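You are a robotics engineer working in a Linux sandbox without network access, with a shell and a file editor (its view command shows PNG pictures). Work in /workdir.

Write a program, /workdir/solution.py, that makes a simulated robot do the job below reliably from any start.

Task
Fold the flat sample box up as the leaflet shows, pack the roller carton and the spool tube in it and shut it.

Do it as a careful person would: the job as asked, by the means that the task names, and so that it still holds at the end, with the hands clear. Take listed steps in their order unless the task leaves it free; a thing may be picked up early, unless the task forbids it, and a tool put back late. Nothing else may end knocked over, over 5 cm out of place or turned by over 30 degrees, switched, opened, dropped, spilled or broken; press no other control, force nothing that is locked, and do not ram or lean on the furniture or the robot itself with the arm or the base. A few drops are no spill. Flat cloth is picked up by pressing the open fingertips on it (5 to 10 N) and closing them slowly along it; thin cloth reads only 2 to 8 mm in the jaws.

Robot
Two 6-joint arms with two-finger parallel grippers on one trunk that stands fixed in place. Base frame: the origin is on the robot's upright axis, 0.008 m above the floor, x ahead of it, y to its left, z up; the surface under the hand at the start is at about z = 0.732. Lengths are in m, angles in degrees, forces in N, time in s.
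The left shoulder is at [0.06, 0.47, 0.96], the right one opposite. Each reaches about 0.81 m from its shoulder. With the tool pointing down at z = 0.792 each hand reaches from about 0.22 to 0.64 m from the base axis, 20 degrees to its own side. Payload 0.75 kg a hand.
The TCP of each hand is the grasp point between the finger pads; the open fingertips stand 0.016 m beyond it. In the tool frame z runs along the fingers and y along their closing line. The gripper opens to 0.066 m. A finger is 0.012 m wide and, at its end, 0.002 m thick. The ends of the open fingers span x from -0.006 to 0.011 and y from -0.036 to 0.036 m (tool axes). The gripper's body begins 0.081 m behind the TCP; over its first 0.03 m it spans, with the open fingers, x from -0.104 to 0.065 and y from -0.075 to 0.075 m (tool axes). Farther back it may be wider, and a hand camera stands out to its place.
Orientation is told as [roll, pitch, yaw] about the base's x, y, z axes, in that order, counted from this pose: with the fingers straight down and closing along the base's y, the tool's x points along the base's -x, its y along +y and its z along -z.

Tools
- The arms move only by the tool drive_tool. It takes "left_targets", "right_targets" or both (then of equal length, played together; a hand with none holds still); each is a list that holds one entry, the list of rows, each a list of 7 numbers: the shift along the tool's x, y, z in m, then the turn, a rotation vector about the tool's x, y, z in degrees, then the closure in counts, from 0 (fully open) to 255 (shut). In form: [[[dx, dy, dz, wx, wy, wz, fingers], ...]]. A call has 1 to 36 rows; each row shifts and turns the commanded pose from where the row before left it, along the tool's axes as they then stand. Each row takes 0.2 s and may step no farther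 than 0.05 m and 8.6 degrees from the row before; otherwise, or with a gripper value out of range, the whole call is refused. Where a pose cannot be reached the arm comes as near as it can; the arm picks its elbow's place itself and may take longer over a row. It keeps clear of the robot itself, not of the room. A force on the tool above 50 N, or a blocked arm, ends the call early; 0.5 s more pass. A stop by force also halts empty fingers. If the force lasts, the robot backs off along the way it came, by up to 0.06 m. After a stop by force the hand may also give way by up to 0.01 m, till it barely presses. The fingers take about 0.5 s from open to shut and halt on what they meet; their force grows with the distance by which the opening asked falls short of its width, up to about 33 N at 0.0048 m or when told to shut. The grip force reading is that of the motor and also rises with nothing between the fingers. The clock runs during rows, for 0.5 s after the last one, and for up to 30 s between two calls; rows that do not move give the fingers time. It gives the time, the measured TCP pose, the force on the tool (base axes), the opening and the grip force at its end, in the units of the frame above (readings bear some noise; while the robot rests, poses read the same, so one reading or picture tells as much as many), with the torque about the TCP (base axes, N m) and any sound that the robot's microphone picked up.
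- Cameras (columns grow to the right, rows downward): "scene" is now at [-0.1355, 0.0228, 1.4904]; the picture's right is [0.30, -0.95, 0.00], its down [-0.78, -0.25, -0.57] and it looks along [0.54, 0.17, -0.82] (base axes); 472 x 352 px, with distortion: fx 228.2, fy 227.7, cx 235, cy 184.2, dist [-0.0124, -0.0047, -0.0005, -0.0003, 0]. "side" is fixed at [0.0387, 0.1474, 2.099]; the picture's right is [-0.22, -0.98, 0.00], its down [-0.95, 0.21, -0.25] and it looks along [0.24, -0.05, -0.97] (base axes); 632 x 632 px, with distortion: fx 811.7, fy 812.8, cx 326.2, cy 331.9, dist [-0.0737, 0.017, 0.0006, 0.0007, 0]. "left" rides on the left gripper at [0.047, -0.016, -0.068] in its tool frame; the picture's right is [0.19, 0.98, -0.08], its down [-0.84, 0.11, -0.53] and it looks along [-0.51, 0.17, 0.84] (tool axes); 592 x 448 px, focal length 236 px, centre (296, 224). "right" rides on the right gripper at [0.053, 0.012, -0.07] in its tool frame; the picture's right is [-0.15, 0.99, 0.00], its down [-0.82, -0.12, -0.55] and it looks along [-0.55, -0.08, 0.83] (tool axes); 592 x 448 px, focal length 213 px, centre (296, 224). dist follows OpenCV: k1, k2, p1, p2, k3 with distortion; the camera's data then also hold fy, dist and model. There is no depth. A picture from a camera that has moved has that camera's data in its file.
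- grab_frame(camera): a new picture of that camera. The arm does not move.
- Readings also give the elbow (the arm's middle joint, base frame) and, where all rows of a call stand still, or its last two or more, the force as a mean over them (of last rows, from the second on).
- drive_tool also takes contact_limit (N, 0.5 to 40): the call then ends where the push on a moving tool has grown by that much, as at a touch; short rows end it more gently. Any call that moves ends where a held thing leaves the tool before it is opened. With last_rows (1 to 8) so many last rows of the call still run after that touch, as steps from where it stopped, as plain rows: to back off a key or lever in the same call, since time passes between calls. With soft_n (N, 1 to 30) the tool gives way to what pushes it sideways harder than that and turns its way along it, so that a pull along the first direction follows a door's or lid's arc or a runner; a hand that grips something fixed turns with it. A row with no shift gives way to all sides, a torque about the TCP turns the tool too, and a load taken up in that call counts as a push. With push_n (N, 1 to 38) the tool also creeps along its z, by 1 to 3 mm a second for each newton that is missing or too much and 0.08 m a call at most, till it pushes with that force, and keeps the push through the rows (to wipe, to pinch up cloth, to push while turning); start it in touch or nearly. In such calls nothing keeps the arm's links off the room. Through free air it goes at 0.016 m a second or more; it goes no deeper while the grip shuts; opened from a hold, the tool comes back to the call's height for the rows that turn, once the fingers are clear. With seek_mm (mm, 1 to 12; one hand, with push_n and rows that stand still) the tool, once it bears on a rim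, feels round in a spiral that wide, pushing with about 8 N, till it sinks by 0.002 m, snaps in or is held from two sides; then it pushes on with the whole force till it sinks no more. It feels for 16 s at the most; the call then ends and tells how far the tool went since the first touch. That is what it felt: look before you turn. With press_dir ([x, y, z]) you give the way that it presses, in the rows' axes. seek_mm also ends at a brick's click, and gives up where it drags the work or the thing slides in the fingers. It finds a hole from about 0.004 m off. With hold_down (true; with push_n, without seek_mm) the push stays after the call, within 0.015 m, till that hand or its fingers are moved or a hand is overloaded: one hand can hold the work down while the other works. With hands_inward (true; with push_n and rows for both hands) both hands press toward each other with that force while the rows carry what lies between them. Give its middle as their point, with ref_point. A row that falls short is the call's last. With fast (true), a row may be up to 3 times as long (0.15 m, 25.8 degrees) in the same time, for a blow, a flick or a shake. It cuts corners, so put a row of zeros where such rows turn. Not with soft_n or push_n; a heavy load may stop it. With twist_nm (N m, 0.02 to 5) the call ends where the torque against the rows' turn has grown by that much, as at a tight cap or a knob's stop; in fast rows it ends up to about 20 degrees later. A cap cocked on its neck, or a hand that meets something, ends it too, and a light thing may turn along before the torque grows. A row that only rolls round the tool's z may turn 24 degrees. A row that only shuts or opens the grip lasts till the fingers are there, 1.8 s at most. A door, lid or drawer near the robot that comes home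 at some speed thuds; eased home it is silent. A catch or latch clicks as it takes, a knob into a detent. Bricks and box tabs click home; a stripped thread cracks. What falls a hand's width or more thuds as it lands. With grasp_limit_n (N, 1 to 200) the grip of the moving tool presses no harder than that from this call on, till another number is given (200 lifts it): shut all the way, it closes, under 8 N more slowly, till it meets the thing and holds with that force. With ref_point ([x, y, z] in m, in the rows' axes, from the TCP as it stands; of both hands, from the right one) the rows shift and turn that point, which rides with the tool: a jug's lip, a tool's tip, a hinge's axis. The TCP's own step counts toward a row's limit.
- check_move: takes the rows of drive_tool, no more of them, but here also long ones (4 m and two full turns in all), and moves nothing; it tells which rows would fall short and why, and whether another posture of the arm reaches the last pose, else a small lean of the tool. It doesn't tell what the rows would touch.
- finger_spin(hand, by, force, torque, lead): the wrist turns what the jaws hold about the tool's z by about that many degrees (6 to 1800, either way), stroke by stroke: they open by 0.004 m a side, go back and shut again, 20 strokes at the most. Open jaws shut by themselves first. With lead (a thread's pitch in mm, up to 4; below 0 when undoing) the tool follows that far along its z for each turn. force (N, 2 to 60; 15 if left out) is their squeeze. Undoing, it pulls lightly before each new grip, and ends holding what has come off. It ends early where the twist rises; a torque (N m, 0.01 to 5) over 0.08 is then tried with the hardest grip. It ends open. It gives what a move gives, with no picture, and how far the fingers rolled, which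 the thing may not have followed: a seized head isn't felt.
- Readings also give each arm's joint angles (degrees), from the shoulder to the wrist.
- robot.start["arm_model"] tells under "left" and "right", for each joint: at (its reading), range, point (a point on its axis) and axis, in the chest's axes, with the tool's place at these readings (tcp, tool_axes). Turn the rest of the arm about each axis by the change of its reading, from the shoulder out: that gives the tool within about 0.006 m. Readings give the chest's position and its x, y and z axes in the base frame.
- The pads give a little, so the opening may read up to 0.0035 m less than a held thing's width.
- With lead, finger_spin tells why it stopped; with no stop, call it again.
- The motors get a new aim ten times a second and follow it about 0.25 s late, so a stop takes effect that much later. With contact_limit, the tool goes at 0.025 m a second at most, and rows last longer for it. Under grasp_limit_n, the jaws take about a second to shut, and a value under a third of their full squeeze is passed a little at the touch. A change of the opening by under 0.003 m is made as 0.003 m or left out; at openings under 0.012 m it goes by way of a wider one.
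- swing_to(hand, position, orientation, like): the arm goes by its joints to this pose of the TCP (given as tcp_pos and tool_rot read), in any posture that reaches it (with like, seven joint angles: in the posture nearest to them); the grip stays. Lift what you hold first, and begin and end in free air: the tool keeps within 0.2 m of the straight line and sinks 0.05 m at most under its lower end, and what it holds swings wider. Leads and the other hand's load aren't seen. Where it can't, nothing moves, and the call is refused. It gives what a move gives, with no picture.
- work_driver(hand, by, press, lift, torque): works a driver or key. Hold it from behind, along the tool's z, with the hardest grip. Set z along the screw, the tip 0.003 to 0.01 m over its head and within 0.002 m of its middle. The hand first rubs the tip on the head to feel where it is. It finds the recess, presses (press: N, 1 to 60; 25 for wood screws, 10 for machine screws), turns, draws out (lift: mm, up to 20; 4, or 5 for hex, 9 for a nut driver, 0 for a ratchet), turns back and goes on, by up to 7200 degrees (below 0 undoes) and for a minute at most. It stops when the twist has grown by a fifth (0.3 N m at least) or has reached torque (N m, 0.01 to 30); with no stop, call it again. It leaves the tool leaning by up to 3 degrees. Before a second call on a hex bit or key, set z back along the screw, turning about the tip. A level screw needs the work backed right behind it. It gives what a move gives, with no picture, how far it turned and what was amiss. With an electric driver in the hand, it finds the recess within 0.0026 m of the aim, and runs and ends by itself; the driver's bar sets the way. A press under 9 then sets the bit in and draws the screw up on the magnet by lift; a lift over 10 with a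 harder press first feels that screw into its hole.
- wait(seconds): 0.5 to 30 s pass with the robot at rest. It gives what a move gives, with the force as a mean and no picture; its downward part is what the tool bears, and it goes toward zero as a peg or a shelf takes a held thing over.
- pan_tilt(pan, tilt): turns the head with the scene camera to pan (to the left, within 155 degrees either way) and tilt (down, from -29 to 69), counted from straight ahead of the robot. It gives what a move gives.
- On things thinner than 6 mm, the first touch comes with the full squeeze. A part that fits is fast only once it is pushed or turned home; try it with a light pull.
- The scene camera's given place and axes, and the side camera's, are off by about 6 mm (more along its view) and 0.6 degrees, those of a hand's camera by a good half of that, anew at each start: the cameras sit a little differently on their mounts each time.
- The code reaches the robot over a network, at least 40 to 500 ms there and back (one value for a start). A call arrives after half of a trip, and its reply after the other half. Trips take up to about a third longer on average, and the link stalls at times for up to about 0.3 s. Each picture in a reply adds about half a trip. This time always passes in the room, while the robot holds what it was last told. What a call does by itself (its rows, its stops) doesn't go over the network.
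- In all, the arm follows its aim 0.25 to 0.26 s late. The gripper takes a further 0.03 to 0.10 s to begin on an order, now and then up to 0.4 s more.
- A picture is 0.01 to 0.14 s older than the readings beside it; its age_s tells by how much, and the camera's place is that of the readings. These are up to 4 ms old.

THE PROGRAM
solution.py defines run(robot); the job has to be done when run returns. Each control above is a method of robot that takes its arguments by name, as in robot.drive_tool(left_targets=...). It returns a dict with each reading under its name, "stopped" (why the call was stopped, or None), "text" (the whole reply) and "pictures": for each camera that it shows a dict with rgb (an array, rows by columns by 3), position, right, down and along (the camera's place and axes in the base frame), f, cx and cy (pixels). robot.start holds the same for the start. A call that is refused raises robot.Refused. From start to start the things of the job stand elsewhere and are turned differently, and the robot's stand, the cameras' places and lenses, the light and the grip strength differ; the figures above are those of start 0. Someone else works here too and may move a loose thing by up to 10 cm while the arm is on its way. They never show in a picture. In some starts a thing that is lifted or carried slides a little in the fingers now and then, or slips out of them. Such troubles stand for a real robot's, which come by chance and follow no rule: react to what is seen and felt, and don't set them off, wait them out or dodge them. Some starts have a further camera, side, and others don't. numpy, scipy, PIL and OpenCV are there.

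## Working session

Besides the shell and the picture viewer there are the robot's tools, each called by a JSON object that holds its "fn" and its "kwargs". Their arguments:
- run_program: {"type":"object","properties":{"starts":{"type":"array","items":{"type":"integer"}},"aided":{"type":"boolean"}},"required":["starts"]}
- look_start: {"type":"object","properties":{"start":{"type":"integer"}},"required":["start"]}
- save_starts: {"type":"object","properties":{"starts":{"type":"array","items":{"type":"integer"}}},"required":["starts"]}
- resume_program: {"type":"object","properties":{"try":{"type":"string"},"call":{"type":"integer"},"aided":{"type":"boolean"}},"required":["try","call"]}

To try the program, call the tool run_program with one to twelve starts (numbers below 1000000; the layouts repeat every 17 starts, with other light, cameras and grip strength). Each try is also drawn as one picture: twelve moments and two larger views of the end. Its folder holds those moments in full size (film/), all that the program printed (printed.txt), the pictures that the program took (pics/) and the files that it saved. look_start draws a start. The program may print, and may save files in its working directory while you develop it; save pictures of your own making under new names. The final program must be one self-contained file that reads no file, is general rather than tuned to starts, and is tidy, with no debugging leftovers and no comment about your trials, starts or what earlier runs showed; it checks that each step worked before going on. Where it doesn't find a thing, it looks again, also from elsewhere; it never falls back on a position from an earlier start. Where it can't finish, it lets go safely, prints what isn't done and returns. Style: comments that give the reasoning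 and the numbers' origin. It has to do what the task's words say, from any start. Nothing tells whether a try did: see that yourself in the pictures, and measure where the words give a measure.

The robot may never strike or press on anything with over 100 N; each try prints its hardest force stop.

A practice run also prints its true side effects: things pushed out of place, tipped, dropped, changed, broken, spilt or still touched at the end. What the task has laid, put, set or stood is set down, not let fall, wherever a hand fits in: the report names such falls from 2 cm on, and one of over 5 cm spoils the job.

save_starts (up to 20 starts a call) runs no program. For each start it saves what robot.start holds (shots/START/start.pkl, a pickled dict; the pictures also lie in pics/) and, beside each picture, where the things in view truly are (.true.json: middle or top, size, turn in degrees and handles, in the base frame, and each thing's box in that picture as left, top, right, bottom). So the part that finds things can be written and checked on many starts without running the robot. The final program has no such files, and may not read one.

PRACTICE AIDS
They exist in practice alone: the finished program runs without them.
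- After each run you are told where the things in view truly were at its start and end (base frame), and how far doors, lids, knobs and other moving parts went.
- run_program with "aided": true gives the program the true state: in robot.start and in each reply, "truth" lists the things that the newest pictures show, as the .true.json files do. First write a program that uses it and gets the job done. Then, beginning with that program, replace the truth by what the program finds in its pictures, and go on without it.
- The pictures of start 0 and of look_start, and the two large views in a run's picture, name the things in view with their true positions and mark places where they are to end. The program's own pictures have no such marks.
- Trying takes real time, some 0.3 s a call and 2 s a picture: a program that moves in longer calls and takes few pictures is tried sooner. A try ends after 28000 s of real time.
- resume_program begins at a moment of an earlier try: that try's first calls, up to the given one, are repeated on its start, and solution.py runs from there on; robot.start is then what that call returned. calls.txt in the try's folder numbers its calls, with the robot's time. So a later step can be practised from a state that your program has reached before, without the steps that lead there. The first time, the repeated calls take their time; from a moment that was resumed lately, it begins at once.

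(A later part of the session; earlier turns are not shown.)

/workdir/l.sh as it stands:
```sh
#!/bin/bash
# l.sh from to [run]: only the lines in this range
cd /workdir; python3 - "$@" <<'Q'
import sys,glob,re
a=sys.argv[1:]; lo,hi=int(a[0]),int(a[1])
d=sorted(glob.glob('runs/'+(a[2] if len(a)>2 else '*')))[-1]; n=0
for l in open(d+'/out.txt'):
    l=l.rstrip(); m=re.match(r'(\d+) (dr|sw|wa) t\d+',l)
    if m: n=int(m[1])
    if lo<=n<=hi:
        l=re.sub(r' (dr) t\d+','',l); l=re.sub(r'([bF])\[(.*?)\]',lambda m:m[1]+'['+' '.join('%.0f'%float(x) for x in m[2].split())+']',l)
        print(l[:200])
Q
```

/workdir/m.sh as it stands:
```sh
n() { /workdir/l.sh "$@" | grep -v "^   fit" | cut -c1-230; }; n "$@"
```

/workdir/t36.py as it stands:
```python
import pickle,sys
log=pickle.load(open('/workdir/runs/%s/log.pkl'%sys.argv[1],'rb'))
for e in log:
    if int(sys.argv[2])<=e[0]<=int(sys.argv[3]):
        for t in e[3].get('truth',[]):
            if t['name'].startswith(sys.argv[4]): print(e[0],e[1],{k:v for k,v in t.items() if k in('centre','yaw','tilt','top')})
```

```bash
cd /workdir && cat src/d_plan.py src/c_motion.py; ./m.sh 15 60 061_start62 | cut -c1-200
```

```text
# ---------------------------------------------------------------- keeping clear

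def other(hand):
    return HANDS[hand == "left"]


def wires(corners, step=0.02):
    """Points along all edges of a convex body and across its faces."""
    pairs = {tuple(sorted(p)) for s in ConvexHull(corners).simplices for p in itertools.combinations(s, 2)}
    lines = [np.linspace(corners[a], corners[b], 2 + int(np.linalg.norm(corners[a] - corners[b]) / step))
             for a, b in pairs]
    return np.unique(np.vstack(lines).round(5), axis=0)


@functools.lru_cache(None)
def hand_shape(opening_mm):
    """The parts' planes, where each part's planes begin, and points on the hand above its tips."""
    parts = hand_parts(opening_mm * MM)
    planes = [solid(p) for p in parts]
    points = np.vstack([wires(p, 0.03) for p in parts])
    return np.vstack(planes), np.cumsum([0] + [len(p) for p in planes[:-1]]), points[points[:, 2] < -0.01]


def hand_points(pose):
    return pose.tip + hand_shape(4 * round(pose.opening / (4 * MM)))[2] @ pose.axes.T


def from_hand(pose, points):
    """How far these points are from each part of the hand; the first four are the fingers."""
    planes, firsts, _ = hand_shape(4 * round(pose.opening / (4 * MM)))
    return np.maximum.reduceat(planes[:, :3] @ ((points - pose.tip) @ pose.axes).T + planes[:, 3:], firsts)


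def from_solid(planes, points):
    return (points @ planes[:, :3].T + planes[:, 3]).max(1)


def card_samples():
    x, y = np.mgrid[-130:131:13, -295:176:13].reshape(2, -1) * MM
    panel = np.r_[panel_at(x, y), EDGE_PANEL[::3]]
    points = np.r_[np.c_[x, y, 0 * x], EDGE_POINT[::3]]
    return {name: points[panel == i] for i, name in enumerate(NAMES)}


CARD_POINTS = card_samples()
CARD_PANEL = np.repeat(range(len(NAMES)), [len(CARD_POINTS[name]) for name in NAMES])


def card_points(frames):
    return np.vstack([CARD_POINTS[name] @ frames[name][0].T + frames[name][1] for name in NAMES])


# Out of the other hand's way and of the head camera's view of the bench.
PARKED = {"left": Pose([0.28, 0.46, 0.98], DOWN, OPEN), "right": Pose([0.2, -0.3, 0.98], rz(30 * DEG) @ DOWN, OPEN)}


class Planner(Rig):
    """Chooses among ways of doing a step the one with the most room all round."""

    def __init__(self, robot):
        super().__init__(robot)
        self.obstacles, self.busy = {}, "left"

    def place(self):
        """The box's x, y and yaw."""
        return self.est.x[self.est.at["place"]]

    def bench(self):
        return self.est.box_pose()[0][2] - CARD / 2

    def margins(self, hand, pose, frames, touched, partners):
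        """The room left at a pose, in mm or degrees, the cheap checks first."""
        q = self.est.joints_for(hand, pose.tip, pose.axes, 1)
        wrist = pose.tip - (WRIST_TO_TCP + TIP) * pose.axes[:, 2]
        beyond = np.linalg.norm(wrist - SHOULDER[hand]) - UPPER_ARM - FOREARM
        yield "reach", 2 * (81 - q[1] / DEG) if beyond < 0 else -beyond / MM - 10
        yield "elbow", 2 * (144 - q[2] / DEG)       # folded tighter, the arm meets itself
        # A nearly straight wrist would need fast rolls of the forearm.
        yield "wrist", min(172 - abs(q[3]) / DEG, 172 - abs(q[5]) / DEG, q[4] / DEG - 10, 124 - q[4] / DEG)
        points = hand_points(pose)
        forearm = np.linspace(wrist, forward(hand, q)[3][2], 7)
        yield "bench", 2 * (points[:, 2].min() - self.bench()) / MM
        # The robot halts of itself 20 mm short of its own body.
        yield "deck", 2 * (min(from_solid(DECK, points).min(), from_solid(DECK, forearm).min() - 0.04) / MM - 20)
        for name, planes in self.obstacles.items():
            if name not in touched:
                yield name, min(from_solid(planes, points).min(), from_solid(planes, forearm).min() - 0.045) / MM
        for partner in partners:
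            its_forearm = np.linspace(*forward(other(hand), inverse(other(hand), partner.tip, partner.axes))[3][2:4], 7)
            yield "other hand", min(from_hand(partner, points).min(), from_hand(pose, hand_points(partner)).min(),
                                    from_hand(partner, forearm).min() - 0.04,
                                    from_hand(pose, its_forearm).min() - 0.04) / MM - 15
        gaps = from_hand(pose, card_points(frames))
        gaps[:4, np.isin(CARD_PANEL, [i for i, name in enumerate(NAMES) if name in touched])] = np.inf
        yield "card", 2 * (gaps.min() - CARD / 2) / MM

    def risk(self, hand, path, touched=(), partners=(), limit=np.inf):
        """Of a path of (pose, frames): 1 where a margin is used up, 0.1 where 18 are left."""
        joints = np.array([inverse(hand, pose.tip, pose.axes) for pose, _ in path])
        if len(path) > 1 and abs(np.diff(joints, axis=0)).max() > 100 * DEG:
            return np.inf
        worst = {}
        for pose, frames in path[-1:] + path[:-1]:
            for name, margin in self.margins(hand, pose, frames, touched, partners):
                worst[name] = max(worst.get(name, 0), math.exp(min(-margin / 8, 20)))
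                if sum(worst.values()) > limit:
                    return np.inf
        return sum(worst.values())

    def safest(self, options, path_of, touched, partners, dislike, limit):
        """The option, a tuple that begins with the hand, whose path runs the least risk; and that risk."""
        best = None
        dislike = dislike or (lambda *option: 0)
        for option in sorted(options, key=lambda o: dislike(*o)):
            extra = dislike(*option)
            if extra >= limit:
                break
            cost = extra + self.risk(option[0], path_of(*option), touched, partners, limit - extra)
            if cost < limit:
                best, limit = option, cost
        return best, limit

    def choose(self, what, options, path_of, touched=(), partners=(), dislike=None, limit=2.5):
        best, _ = self.safest(options, path_of, touched, partners, dislike, limit)
        if best is None:
            raise Cramped("there is no room to " + what)
        return best

    def travel(self, hand, goal, touched=()):
        """Through free air by the joints, over what is in the way or round it."""
        if np.linalg.norm(self.lag(hand)) > 0.015:
            self.arms[hand].aim, self.arms[hand].lost = Pose(*self.est.hand_pose(hand), self.aim(hand).opening), True
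        if self.arms[hand].lost:
            self.swing(hand, self.aim(hand).but(0.02 * EZ))
        start, frames = self.aim(hand).but(), self.est.frames()
        goal = goal.but(opening=start.opening if goal.opening is None else goal.opening)

        def way(up, back, fineness):
            stops = [start] + [p.but(up * EZ + back * unit((SHOULDER[hand] - p.tip) * [0.3, 1, 0]))
                               for p in (start, goal) if up or back] + [goal]
            joints = [self.est.joints_for(hand, p.tip, p.axes) for p in stops]
            poses = []
            for a, b, qa, qb in zip(stops, stops[1:], joints, joints[1:]):
                speeds = np.array([jacobian(hand, q) @ (qb - qa) for q in np.linspace(qa, qb, 4)])
                count = 1 + int(fineness * max(np.linalg.norm(speeds[:, :3], axis=1).max() / 0.035,
                                               np.linalg.norm(speeds[:, 3:], axis=1).max() / (6.5 * DEG),
                                               abs(qb - qa).max() / (12 * DEG)))
                poses += [Pose(*self.est.hand_pose(hand, qa + k * (qb - qa)), a.toward(b, k).opening)
                          for k in np.arange(1, count + 1) / count]
            return poses
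        _, up, back = self.choose(
            "move the " + hand + " hand", itertools.product([hand], (0, 0.04, 0.09, 0.15), (0, 0.08, 0.16)),
            lambda _, up, back: [(p, frames) for p in way(up, back, 0.7)], touched, [self.aim(other(hand))],
            lambda _, up, back: 0.5 * (up + back), 6)
        self.drive({hand: way(up, back, 1) + [goal] * 2})

    def park(self, hand):
        if self.aim(hand).push.any():
            self.withdraw(hand, 0.07)
        if np.linalg.norm(self.aim(hand).tip - PARKED[hand].tip) > 0.01:
            self.travel(hand, PARKED[hand])

    def take_turn(self, hand):
        self.park(other(hand))
        self.busy = hand

    def withdraw(self, hand, distance=0.05, opening=None):
        """Opens the fingers, if an opening is given, and draws them back along themselves."""
        eased = [self.aim(hand).but()] * 3 * bool(self.aim(hand).push.any())
        pose = self.aim(hand).but(opening=opening)
        self.move(0.06, grasp_limit_n=HARD, **{hand: eased + [pose] * 3 + [pose.back(distance)]})


# ---------------------------------------------------------------- moving

OPEN, SHUT = 0.066, 0.0
HARD = 200               # the grip limit that lifts the limit


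class Stuck(Exception):
    """A step that cannot be done, or that has failed."""


class Cramped(Stuck):
    """A move for which there is no room."""


class Pose:
    """Where a hand's fingertips are to be, their opening (None: as before), and the force in N
    with which they are to bear on what they touch."""

    def __init__(self, tip, axes, opening=None, push=(0, 0, 0)):
        self.tip, self.axes = np.array(tip, float), axes
        self.opening, self.push = opening, np.array(push, float)

    def but(self, shift=(0, 0, 0), opening=None, push=(0, 0, 0)):
        return Pose(self.tip + shift, self.axes, self.opening if opening is None else opening, push)

    def back(self, distance):
        return self.but(-distance * self.axes[:, 2])

    def toward(self, other, share):
        return Pose(self.tip + share * (other.tip - self.tip),
                    self.axes @ rot(share * rotvec(self.axes.T @ other.axes)),
                    self.opening + share * (other.opening - self.opening),
                    self.push + share * (other.push - self.push))


def on_panel(frame, point, axes, opening, finger=0):
    """The pose that puts the middle of one finger's end (+1 or -1; 0: midway between the two)
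    at a point of a panel. Point (mm) and tool axes are given as on the flat blank."""
    R, t = frame
    middle = np.array([3.4 * MM, finger * opening / 2, 0])
    return Pose(t + R @ (np.array(point) * MM - axes @ middle), R @ axes, opening)


class Arm:
    """Turns wanted joint angles into commands. A joint with friction stays behind its command
    by a fixed angle, on the side that it came from, so the command is given that much lead."""

    # From readings against commands: the droop and the friction both grow with a joint's load.
    DROOP = np.array([0, 0.87, 0.35, 0.3, 0.3, 0]) * DEG
    LAG = np.array([0.06, 0, 0, 0.1, 0.22, 0.12]) * DEG
    LAG_BY_LOAD = np.array([0, 0.55, 0.35, 0, 0, 0]) * DEG
    STIFFNESS = np.array([130, 450, 400, 40, 100, 20.0])          # N m a radian, from pressing

    def __init__(self, hand, q, pose):
        self.hand, self.aim = hand, pose
        self.restart(q)

    def restart(self, q):
        """A stop makes the measured pose the command, from which the arm then sinks a little."""
        self.wanted, self.lost = q, True
        self.way = np.clip(3 * weight_torques(self.hand, q), -1, 1) * (self.DROOP > 0)
        self.command = q + self.lead(q)

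    def lead(self, q):
        load = weight_torques(self.hand, q)
        return (self.LAG + self.LAG_BY_LOAD * abs(load)) * self.way - self.DROOP * load

    def row(self, q, pose):
        """The drive row that leads to these joint readings."""
        self.way = np.clip(self.way + wrap(q - self.wanted) / (0.1 * DEG), -1, 1)
        p0, R0 = forward(self.hand, self.command)[:2]
        self.aim, self.wanted = pose, q
        self.command = q + self.lead(q) + jacobian(self.hand, q)[:3].T @ pose.push / self.STIFFNESS
        self.command[4] = min(self.command[4], 124.5 * DEG)       # the wrist's end would stop both arms
        p1, R1 = forward(self.hand, self.command)[:2]
        shift, turn = (p1 - TIP * R1[:, 2]) - (p0 - TIP * R0[:, 2]), rotvec(R0.T @ R1)
        # What a row cannot hold is left to the next one.
        excess = max(np.linalg.norm(shift) / 0.049, np.linalg.norm(turn) / (8.5 * DEG))
        if excess > 1:
            shift, turn = shift / excess, turn / excess
            self.command = inverse(self.hand, p0 + shift + TIP * R0 @ (rot(turn)[:, 2] - EZ), R0 @ rot(turn))
        counts = round(255 * (1 - min(max(pose.opening / OPEN, 0), 1)))
        return [*map(float, shift @ R0), *map(float, turn / DEG), counts]


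class Rig:
    """The robot together with the estimate: moves in true coordinates and takes pictures."""

    def __init__(self, robot):
        self.robot, self.sounds, self.force = robot, [], {}
        self.est = Estimate(robot.start)
        self.arms = {h: Arm(h, self.est.joints[h], Pose(*self.est.hand_pose(h), OPEN)) for h in HANDS}

    def call(self, tool, **arguments):
        reply = getattr(self.robot, tool)(**arguments)
        if "left_tcp_pos" in reply:
            self.sounds.append(reply.get("heard") or "")
            self.force = {hand: np.array(reply.get(hand + "_mean force", reply[hand + "_force"])) for hand in HANDS}
            self.est.take_readings(reply)
        return reply

    def aim(self, hand):
        return self.arms[hand].aim

    def tip(self, hand):
        return self.est.hand_pose(hand)[0]

    def lag(self, hand):
        """How far the fingertips are from where they are to be."""
        return self.tip(hand) - self.aim(hand).tip

    def swing(self, hand, pose):
        """Goes by the joints, which also makes the commanded pose known exactly."""
        arm = self.arms[hand]
        q = self.est.joints_for(hand, pose.tip, pose.axes)
        tip, R = forward(hand, q)[:2]
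        s = 1 if hand == "right" else -1
        like = np.array([s * q[0], q[1], 0, q[2], s * q[3], q[4], s * q[5]]) / DEG + [0, -11.3, 0, 11.3, 0, 0, 0]
        self.call("swing_to", hand=hand, position=(tip - TIP * R[:, 2]).tolist(), like=like.tolist(),
                  orientation=Rotation.from_matrix(R @ DOWN).as_euler("xyz", degrees=True).tolist())
        arm.way = np.sign(wrap(q - arm.wanted))
        arm.aim, arm.wanted, arm.command = pose.but(opening=arm.aim.opening), q, q
        arm.lost = False

    def move(self, speed=0.1, rest=0, **paths):
        """Leads each named hand through its poses (one, or a list), the hands in step, at this
        speed in m/s; then rests for so many rows."""
        options = {k: paths.pop(k) for k in list(paths) if k not in HANDS}
        paths = {h: p if isinstance(p, list) else [p] for h, p in paths.items()}
        steps = {h: [] for h in paths}
        now = {h: self.aim(h) for h in paths}
        for k in range(max(map(len, paths.values()))):
            goal = {h: p[min(k, len(p) - 1)] for h, p in paths.items()}
            goal = {h: Pose(g.tip, g.axes, now[h].opening if g.opening is None else g.opening, g.push)
                    for h, g in goal.items()}
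            count = math.ceil(max(max(np.linalg.norm(goal[h].tip - now[h].tip) / (0.2 * speed),
                                      np.linalg.norm(rotvec(now[h].axes.T @ goal[h].axes))
                                      / min(5.5 * DEG, speed * 2), 0.5) for h in paths))
            for h in paths:
                if now[h].opening == SHUT < goal[h].opening:
                    now[h] = now[h].but(opening=self.est.opening[h], push=now[h].push)
                steps[h] += [now[h].toward(goal[h], (i + 1) / count) for i in range(count)]
            now = goal
        self.drive({h: s + s[-1:] * rest for h, s in steps.items()}, **options)

    def drive(self, steps, go_on=6, **options):
        """Plays the steps. The robot also stops when card that both fingers touched gives way,
        or when a load keeps the hand 3 degrees off its row; that is gone on from so many times."""
        while any(steps.values()):
            rows = {h + "_targets": [[self.arms[h].row(self.est.joints_for(h, p.tip, p.axes), p) for p in s[:36]]]
                    for h, s in steps.items()}
            reply, done = self.call("drive_tool", **rows, **options), 36
            stopped = reply["stopped"] or next((text for key, text in reply.items() if "out of reach" in key), None)
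            if stopped:
                halted = HANDS if reply["stopped"] else list(steps)
                for hand in halted:
                    self.arms[hand].restart(self.est.joints[hand])
                row, go_on = re.search(r"row (\d+).*(held thing|short by 0.0 m)", stopped), go_on - 1
                if not row or go_on < 0:
                    for hand in steps:
                        self.arms[hand].aim = Pose(*self.est.hand_pose(hand), self.aim(hand).opening)
                    raise Stuck(stopped)
                count, done = max(map(len, steps.values())), max(int(row[1]) - 2, 0)
                steps = {h: steps.get(h, [self.aim(h)] * count) for h in halted}
            steps = {h: s[done:] for h, s in steps.items()}

    def picture(self, camera):
        pic = Picture(camera, self.call("grab_frame", camera=camera)["pictures"][camera])
        self.est.attach(pic)
        return pic
15 L b[-176 638 240] e[-0.3 0.3 -1.6] F[3 -0 0] w66.0
  item 16 spool scene 1.01 [-0.1 2.3] -1
  item 17 rolle scene 1.03 [4.9 2.2] -1
18 wa t37
CHECKPOINT 1 061_start62 18 t37
STEP 1 clear the room that the blank needs
  plan carry the spool tube left (-1, 0, 0, 0) 0 3.142 |  0s
19 L b[-97 254 96] e[-0.5 -1.4 1.7] F[-2 3 0] w48.0
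  item 20 spool left 1.01 [2.7 1.1] -0
21 L b[-95 254 34] e[-1.0 0.0 1.0] F[-0 -1 2] w48.0
  item 22 spool left 1.00 [2.7 1.1] -1
23 L b[-95 254 5] e[-1.1 -0.0 0.7] F[0 0 1] w48.0
24 L b[-95 255 4] e[-1.1 0.5 -0.3] F[0 -0 1] w23.8
25 L b[-95 255 34] e[-0.9 1.1 -3.0] F[0 -1 -4] w23.8
26 L b[112 434 36] e[-1.4 0.2 -0.5] F[-6 3 -0] w23.8
27 L b[111 433 3] e[-1.7 0.1 -1.1] F[-2 0 0] w23.8
28 L b[113 433 46] e[-0.5 -0.1 -0.1] F[2 -0 -2] w33.8
29 L b[-177 638 240] e[-0.8 0.5 -1.9] F[2 -0 0] w64.0
  item 30 spool scene 1.13 [0.3 3.6] -1
  plan carry the roller carton right (1, -45, -10, -22) 41 0 | reach=-28 wrist=8 3s
  plan carry the roller carton right (1, -45, 0, -22) 11 0 | reach=12 1s
31 R b[95 157 75] e[0.7 -1.0 1.1] F[-3 -2 1] w66.0
  item 32 rolle right 1.01 [11.0 4.6] -4
33 R b[123 219 40] e[-0.2 -1.0 1.3] F[-4 -4 1] w66.0
  item 34 rolle right 0.64 [10.2 1.8] -3
MISHAP 34 there is no room to carry the roller carton @ make_room>fetch>set_aside>carry>choose
35 R b[102 177 88] e[-0.2 1.5 0.2] F[5 4 -2] w66.0
36 sw t87 R b[97 171 127] e[-5.4 -4.2 39.4] F[-0 -0 -2] w66.0
37 sw t90 R b[-223 -124 239] e[-325.3 -299.2 80.7] F[2 3 1] w66.0
38 R b[-7 -68 214] e[-0.2 -0.1 0.5] F[-3 -2 -0] w66.0
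41 wa t95
CHECKPOINT 2 061_start62 41 t95
STEP 2 fold up the first side
42 R b[-17 -119 222] e[-1.4 -0.6 -0.7] F[4 1 1] w66.0
45 R b[-34 -93 144] e[0.3 -1.0 -1.3] F[3 2 -0] w66.0
48 R b[-38 -31 98] e[0.5 -1.2 0.4] F[-1 -2 1] w66.0
51 R b[0 -173 66] e[0.7 -0.7 0.5] F[0 0 1] w66.0
54 R b[-46 -56 111] e[-0.3 0.1 -0.6] F[2 2 -1] w66.0
57 R b[-219 -124 239] e[0.3 -0.4 -0.7] F[2 2 0] w66.0
58 L b[-36 70 99] e[-1.9 -3.1 1.9] F[-2 3 1] w64.0
```

```bash
cd /workdir && python3 t36.py 061_start62 15 45 roller | cut -c1-200; grep -n "MISHAP\|plan carry\|item" runs/061_start62/out.txt | tail -12 | cut -c1-200; sed -n 1,249p src/a_geom.py | grep -n "UPPER_ARM\|FOREARM\|WRIST_TO_TCP\|TIP =" | head
```

```text
15 drive_tool {'centre': [0.559, 0.043, 0.75], 'yaw': -113.0, 'tilt': 0}
16 grab_frame {'centre': [0.559, 0.043, 0.75], 'yaw': -113.0, 'tilt': 0}
17 grab_frame {'centre': [0.559, 0.043, 0.75], 'yaw': -113.0, 'tilt': 0}
18 wait {'centre': [0.559, 0.043, 0.75], 'yaw': -113.0, 'tilt': 0}
19 drive_tool {'centre': [0.559, 0.043, 0.75], 'yaw': -113.0, 'tilt': 0}
20 grab_frame {'centre': [0.559, 0.043, 0.75], 'yaw': -113.0, 'tilt': 0}
21 drive_tool {'centre': [0.559, 0.043, 0.75], 'yaw': -113.0, 'tilt': 0}
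22 grab_frame {'centre': [0.559, 0.043, 0.75], 'yaw': -113.0, 'tilt': 0}
23 drive_tool {'centre': [0.559, 0.043, 0.75], 'yaw': -113.0, 'tilt': 0}
24 drive_tool {'centre': [0.559, 0.043, 0.75], 'yaw': -113.0, 'tilt': 0}
25 drive_tool {'centre': [0.559, 0.043, 0.75], 'yaw': -113.0, 'tilt': 0}
26 drive_tool {'centre': [0.559, 0.043, 0.75], 'yaw': -113.0, 'tilt': 0}
27 drive_tool {'centre': [0.559, 0.043, 0.75], 'yaw': -113.0, 'tilt': 0}
28 drive_tool {'centre': [0.559, 0.043, 0.75], 'yaw': -113.0, 'tilt': 0}
29 drive_tool {'centre': [0.559, 0.043, 0.75], 'yaw': -113.0, 'tilt': 0}
30 grab_frame {'centre': [0.559, 0.043, 0.75], 'yaw': -113.0, 'tilt': 0}
31 drive_tool {'centre': [0.559, 0.043, 0.75], 'yaw': -113.0, 'tilt': 0}
32 grab_frame {'centre': [0.559, 0.043, 0.75], 'yaw': -113.0, 'tilt': 0}
33 drive_tool {'centre': [0.638, -0.01, 0.75], 'yaw': -113.0, 'tilt': 0}
34 grab_frame {'centre': [0.638, -0.01, 0.75], 'yaw': -113.0, 'tilt': 0}
35 drive_tool {'centre': [0.638, -0.01, 0.75], 'yaw': -113.0, 'tilt': 0}
36 swing_to {'centre': [0.638, -0.01, 0.75], 'yaw': -113.0, 'tilt': 0}
37 swing_to {'centre': [0.638, -0.01, 0.75], 'yaw': -113.0, 'tilt': 0}
38 drive_tool {'centre': [0.638, -0.01, 0.75], 'yaw': -113.0, 'tilt': 0}
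39 grab_frame {'centre': [0.638, -0.01, 0.75], 'yaw': -113.0, 'tilt': 0}
40 grab_frame {'centre': [0.638, -0.01, 0.75], 'yaw': -113.0, 'tilt': 0}
41 wait {'centre': [0.638, -0.01, 0.75], 'yaw': -113.0, 'tilt': 0}
42 drive_tool {'centre': [0.638, -0.01, 0.75], 'yaw': -113.0, 'tilt': 0}
43 grab_frame {'centre': [0.638, -0.01, 0.75], 'yaw': -113.0, 'tilt': 0}
44 grab_frame {'centre': [0.638, -0.01, 0.75], 'yaw': -113.0, 'tilt': 0}
45 drive_tool {'centre': [0.638, -0.01, 0.75], 'yaw': -113.0, 'tilt': 0}
17:  item 17 rolle scene 1.03 [4.9 2.2] -1
21:  plan carry the spool tube left (-1, 0, 0, 0) 0 3.142 |  0s
23:  item 20 spool left 1.01 [2.7 1.1] -0
25:  item 22 spool left 1.00 [2.7 1.1] -1
33:  item 30 spool scene 1.13 [0.3 3.6] -1
34:  plan carry the roller carton right (1, -45, -10, -22) 41 0 | reach=-28 wrist=8 3s
35:  plan carry the roller carton right (1, -45, 0, -22) 11 0 | reach=12 1s
37:  item 32 rolle right 1.01 [11.0 4.6] -4
39:  item 34 rolle right 0.64 [10.2 1.8] -3
40:MISHAP 34 there is no room to carry the roller carton @ make_room>fetch>set_aside>carry>choose
599:MISHAP 396 there is no room to carry the roller carton @ pack>fetch>set_aside>carry>choose
628:MISHAP 402 there is no room to carry the roller carton @ pack>fetch>set_aside>carry>choose
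59:UPPER_ARM, FOREARM, WRIST_TO_TCP = 0.3059, 0.3, 0.1997
60:TIP = 0.016                  # the fingertips' distance beyond the TCP
71:    elbow = shoulder + UPPER_ARM * (waist @ ry(q[1]))[:, 2]
72:    wrist = elbow + FOREARM * fore[:, 2]
77:    return wrist + (WRIST_TO_TCP + TIP) * R[:, 2], R, axes, points
82:    w = tip - (WRIST_TO_TCP + TIP) * R[:, 2] - SHOULDER[hand]
83:    d = min(np.linalg.norm(w), UPPER_ARM + FOREARM - 1e-6)
86:    upper = lean - math.acos((UPPER_ARM ** 2 + d * d - FOREARM ** 2) / (2 * UPPER_ARM * d))
87:    fore = lean + math.acos((FOREARM ** 2 + d * d - UPPER_ARM ** 2) / (2 * FOREARM * d))
```

```bash
cd /workdir && grep -n "MISHAP" runs/061_start56/out.txt; n=$(grep "MISHAP" runs/061_start56/out.txt | head -1 | cut -d' ' -f2); ./m.sh $((n-8)) $((n+42)) 061_start56 | cut -c1-210; sed -n 90,125p src/a_geom.py
```

```text
771:MISHAP 421 stopped in row 8 (right hand): the arm was blocked; the commanded pose is now the measured one @ pack>carry>move>drive
816:MISHAP 441 stopped in row 3 (right hand): the arm was blocked; the commanded pose is now the measured one @ pack>carry>move>drive
413 wa t1228
CHECKPOINT 10 061_start56 413 t1228
STEP 10 pack the roller carton
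  plan carry the roller carton right (1, -45, 0, 0) 0 0 | reach=6 wrist=8 card=1 0s
414 L b[-141 452 245] e[4.0 -0.8 -0.4] F[2 0 1] w65.9
415 R b[164 -15 78] e[1.3 0.6 2.7] F[-3 -2 2] w65.6
  item 416 rolle right 1.00 [-0.2 -2.4] -0
417 R b[190 40 39] e[-1.2 0.6 0.5] F[-5 -4 2] w65.6
  item 418 rolle right 1.00 [-0.8 -1.6] 0
419 R b[189 41 11] e[-1.2 0.9 0.9] F[-4 -3 2] w65.6
420 R b[191 42 12] e[0.2 1.7 1.6] F[-3 -2 1] w45.7
421 R b[178 30 11] e[-11.9 -9.6 -63.5] F[2 2 -1] w45.8   {'stopped': 'stopped in row 8 (right hand): the arm was blocked; the commanded pose is now the measured one'}
MISHAP 421 stopped in row 8 (right hand): the arm was blocked; the commanded pose is now the measured one @ pack>carry>move>drive
422 R b[180 33 14] e[1.1 2.5 6.2] F[-5 -3 -0] w45.7
423 R b[160 -8 68] e[1.8 2.9 7.8] F[6 3 -2] w65.8
424 sw t1256 R b[153 -15 126] e[-5.6 -4.2 65.5] F[0 1 -2] w65.8
425 sw t1259 R b[-165 -310 242] e[-323.6 -299.6 83.7] F[1 2 1] w65.8
426 R b[8 -69 247] e[-1.4 0.2 0.7] F[-3 -4 -2] w65.8
  plan carry the roller carton left (-1, -37, 0, 0) 0 0 | reach=2 card=2 0s
429 R b[-165 -315 246] e[-0.8 -2.7 0.3] F[1 2 1] w65.8
430 sw t1277 L b[-149 451 257] e[-2.9 -0.7 11.8] F[0 0 -3] w65.9
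431 L b[119 31 79] e[-3.6 1.6 1.7] F[-4 4 1] w65.9
  item 432 rolle left 1.01 [-1.5 -2.1] -1
  plan carry the roller carton right (1, -37, 0, 0) 0 0 | reach=6 card=2 0s
433 L b[-146 450 245] e[-0.3 -1.9 -0.7] F[3 0 0] w65.9
434 R b[155 -16 84] e[-0.6 1.3 2.5] F[-3 -3 1] w65.8
  item 435 rolle right 1.01 [-1.5 -1.5] 1
436 R b[181 32 40] e[1.1 0.5 2.6] F[-6 -5 1] w65.8
  item 437 rolle right 1.00 [-1.1 -0.8] -1
438 R b[181 32 12] e[0.3 0.2 2.6] F[-6 -5 1] w65.8
439 R b[182 33 11] e[1.4 1.2 1.6] F[-0 -0 4] w45.7
440 R b[168 20 13] e[-13.0 -11.9 -60.7] F[14 12 -14] w45.7
441 R b[162 19 10] e[159.0 4.6 -63.8] F[-6 -6 -2] w45.8 box [384 2 734] -5 t0  {'stopped': 'stopped in row 3 (right hand): the arm was blocked; the commanded pose is now the measured one'}
MISHAP 441 stopped in row 3 (right hand): the arm was blocked; the commanded pose is now the measured one @ pack>carry>move>drive
442 R b[168 16 10] e[6.3 -2.6 2.3] F[-3 -4 -0] w45.8
443 R b[150 -13 74] e[5.9 1.3 7.7] F[6 5 -2] w65.8
444 sw t1318 R b[140 -20 127] e[-3.8 -6.1 60.3] F[1 1 -2] w65.8
445 sw t1320 R b[-163 -312 242] e[-306.9 -297.6 84.0] F[2 3 0] w65.8
446 R b[11 -69 245] e[0.8 0.3 -1.5] F[-3 -3 -2] w65.8
  plan carry the roller carton left (-1, -37, 0, 0) 0 0 | reach=5 card=2 0s
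449 R b[-156 -316 245] e[1.3 -0.6 -0.9] F[1 2 1] w65.8
450 sw t1339 L b[-146 448 258] e[-2.9 -0.6 12.3] F[0 -0 -2] w65.9
451 L b[109 17 79] e[-0.8 -0.6 1.8] F[-3 4 1] w65.9
  item 452 rolle left 1.02 [-0.8 -3.3] -1
  plan carry the roller carton right (1, -30, 0, 0) 0 0 | reach=11 card=2 0s
453 L b[-144 450 245] e[-0.7 1.0 -0.7] F[3 -0 0] w65.9
454 R b[151 -28 90] e[2.3 -1.2 3.7] F[-4 -3 1] w65.8
  item 455 rolle right 1.01 [-0.7 -0.4] 1
456 R b[173 14 39] e[1.2 -0.9 2.3] F[-5 -5 1] w65.8
  item 457 rolle right 1.00 [-0.5 -1.4] -0
458 R b[174 14 11] e[1.9 -0.2 2.5] F[-4 -4 2] w65.8
459 R b[174 16 12] e[2.1 1.6 3.0] F[-2 -2 1] w45.7
460 R b[170 11 65] e[-2.5 -3.0 -7.3] F[1 2 -5] w45.7
461 R b[2 14 72] e[-1.4 -0.5 -0.9] F[-2 -5 -2] w45.7
462 R b[3 15 15] e[0.3 0.8 3.0] F[-4 -6 4] w45.7
463 R b[-33 12 75] e[1.4 -1.9 -0.6] F[2 6 -2] w55.7
                     math.acos(np.clip(M[2, 2], -1, 1)), math.atan2(M[2, 1], -M[2, 0])])


def jacobian(hand, q):
    tip, _, axes, points = forward(hand, q)
    return np.vstack([np.cross(axes, tip - points).T, axes.T])


def weight_torques(hand, q):
    """Each joint's load from the arm's own weight, about 1 at a usual reach. The masses (kg)
    are those of a light arm; only their pattern matters, as the give is fitted."""
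    _, R, axes, points = forward(hand, q)
    shoulder, elbow, wrist = points[1:4]
    masses = [(0.8, 0.3 * shoulder + 0.7 * elbow, 2), (0.75, (elbow + wrist) / 2, 3),
              (0.9, wrist + 0.095 * R[:, 2] - 0.011 * R[:, 0], 6)]
    torques = np.zeros(6)
    for mass, middle, joints in masses:
        torques[:joints] += 9.81 * mass * np.cross(middle - points, axes)[:joints, 2]
    return torques / [1, 6, 3, 1, 1, 0.2]


def solid(corners):
    """A convex body as its half spaces."""
    return np.unique(ConvexHull(corners).equations.round(6), axis=0)


def brick(x, y, z):
    return np.array([[a, b, c] for a in x for b in y for c in z]) * MM


def finger_end(side, opening):
    """The corners of a finger's last 30 mm, fitted to its outline in the hands' own cameras."""
    corners = np.vstack([brick((-1.8, 8.6), (0, side * 1.3), (0,)),
                         brick((-10.3, 15), (side * 2.2, side * 13.9), (-30,))])
    return corners + [0, side * opening / 2, 0]
```

```bash
cd /workdir && ./m.sh 55 99 061_start58 | cut -c1-170
```

```text
57 L b[-241 543 240] e[0.4 1.1 -1.7] F[3 -0 0] w65.5
58 R b[-106 -54 18] e[-0.6 -0.3 0.9] F[-2 -2 1] w66.0
60 R b[-106 -53 0] e[-0.2 0.2 0.9] F[-2 -2 9] w66.0
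61 R b[-108 -53 0] e[-3.9 0.6 0.4] F[-4 -4 10] w61.5
62 R b[-108 -53 -0] e[-4.0 0.5 -0.7] F[-2 -2 29] w61.0
63 R b[-106 -53 3] e[-2.9 0.4 -0.8] F[-4 -4 26] w55.5  side-=7
64 R b[-106 -53 4] e[-3.1 0.1 -1.0] F[-7 -5 30] w55.5  side-=11
65 R b[-105 -53 7] e[-2.8 0.1 -1.3] F[-9 -5 31] w55.0  side-=18
66 R b[-103 -54 10] e[-1.9 -0.1 -1.5] F[-10 -4 32] w54.2  side-=24
67 R b[-95 -53 18] e[0.0 0.3 -1.4] F[-8 -4 24] w52.0  side-=47
68 R b[-99 -55 10] e[1.8 -1.7 -1.6] F[-1 -1 0] w45.2 LEFT 4  box [487 -98 737] -3 t0 side-=20
69 L b[-241 541 242] e[-0.2 -0.5 0.1] F[2 -1 -0] w65.5 R b[-99 -55 9] e[1.9 -1.7 -1.9] F[3 3 -0] w45.0
70 R b[-105 -50 20] e[1.8 3.5 4.0] F[4 3 -2] w65.8 box [497 -98 737] -3 t0
71 R b[-92 -52 68] e[1.2 1.3 3.9] F[0 -0 -2] w65.8
72 sw t161 R b[-96 -57 70] e[-2.9 -3.3 5.3] F[2 2 -2] w65.8
73 R b[-69 -35 176] e[0.1 -0.7 -1.1] F[3 4 -0] w65.8
74 R b[-69 -29 198] e[0.2 -0.6 -2.4] F[3 3 -1] w65.8
  plan lever up a side right 40 side- -1 -25 -10 |  0s
77 R b[-101 -25 61] e[0.4 0.6 2.3] F[-2 -2 2] w65.8
78 R b[-104 -27 37] e[1.4 1.5 3.9] F[-1 -1 1] w65.8
80 R b[-105 -29 1] e[-0.0 -0.5 1.4] F[0 1 8] w65.5
81 R b[-109 -28 0] e[-6.1 -0.0 0.3] F[-4 -3 11] w59.0
82 R b[-108 -29 0] e[-5.3 -0.5 -0.3] F[-4 -2 24] w58.0
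83 R b[-106 -30 2] e[-3.3 -1.6 -1.3] F[-3 -0 29] w49.8  side-=26
84 R b[-105 -30 4] e[-3.1 -1.9 -1.7] F[-3 -0 30] w49.5  side-=30
85 R b[-104 -31 6] e[-3.4 -2.2 -2.0] F[-6 -2 31] w48.3  side-=37
86 R b[-104 -31 8] e[-3.4 -2.6 -2.8] F[-7 -2 35] w47.5  side-=43
87 R b[-96 -30 15] e[-1.6 -1.9 -3.6] F[-4 -1 27] w44.5  side-=66
88 R b[-101 -31 9] e[-0.6 -2.5 -1.7] F[4 4 2] w42.5 box [502 -100 737] -4 t0 side-=44
89 R b[-106 -29 17] e[0.2 -0.9 0.4] F[4 3 -2] w65.5 box [514 -100 737] -4 t0 side-=34
90 R b[-94 -38 63] e[-0.7 -1.4 -0.6] F[0 0 -2] w65.5
91 R b[-71 -33 170] e[-0.0 -2.0 -0.5] F[3 3 0] w65.5
92 R b[-70 -28 200] e[0.3 -1.0 -0.6] F[3 4 -0] w65.5
  plan take a side right 0.6 side- 1 -20 20 | reach=9 2s
95 R b[-106 -24 81] e[-1.4 -1.3 -0.8] F[-2 -1 0] w62.5
96 R b[-107 -23 62] e[-0.6 -0.1 2.3] F[1 0 1] w59.5
98 R b[-108 -25 3] e[-2.1 -2.2 0.1] F[-2 -2 1] w59.5
99 R b[-85 -19 22] e[1.5 4.4 7.5] F[-4 -2 11] w10.0 box [531 -98 737] -5 t0 side-=64
MISHAP 99 the fingers have missed a side @ first_side>raise_side>take_side
```

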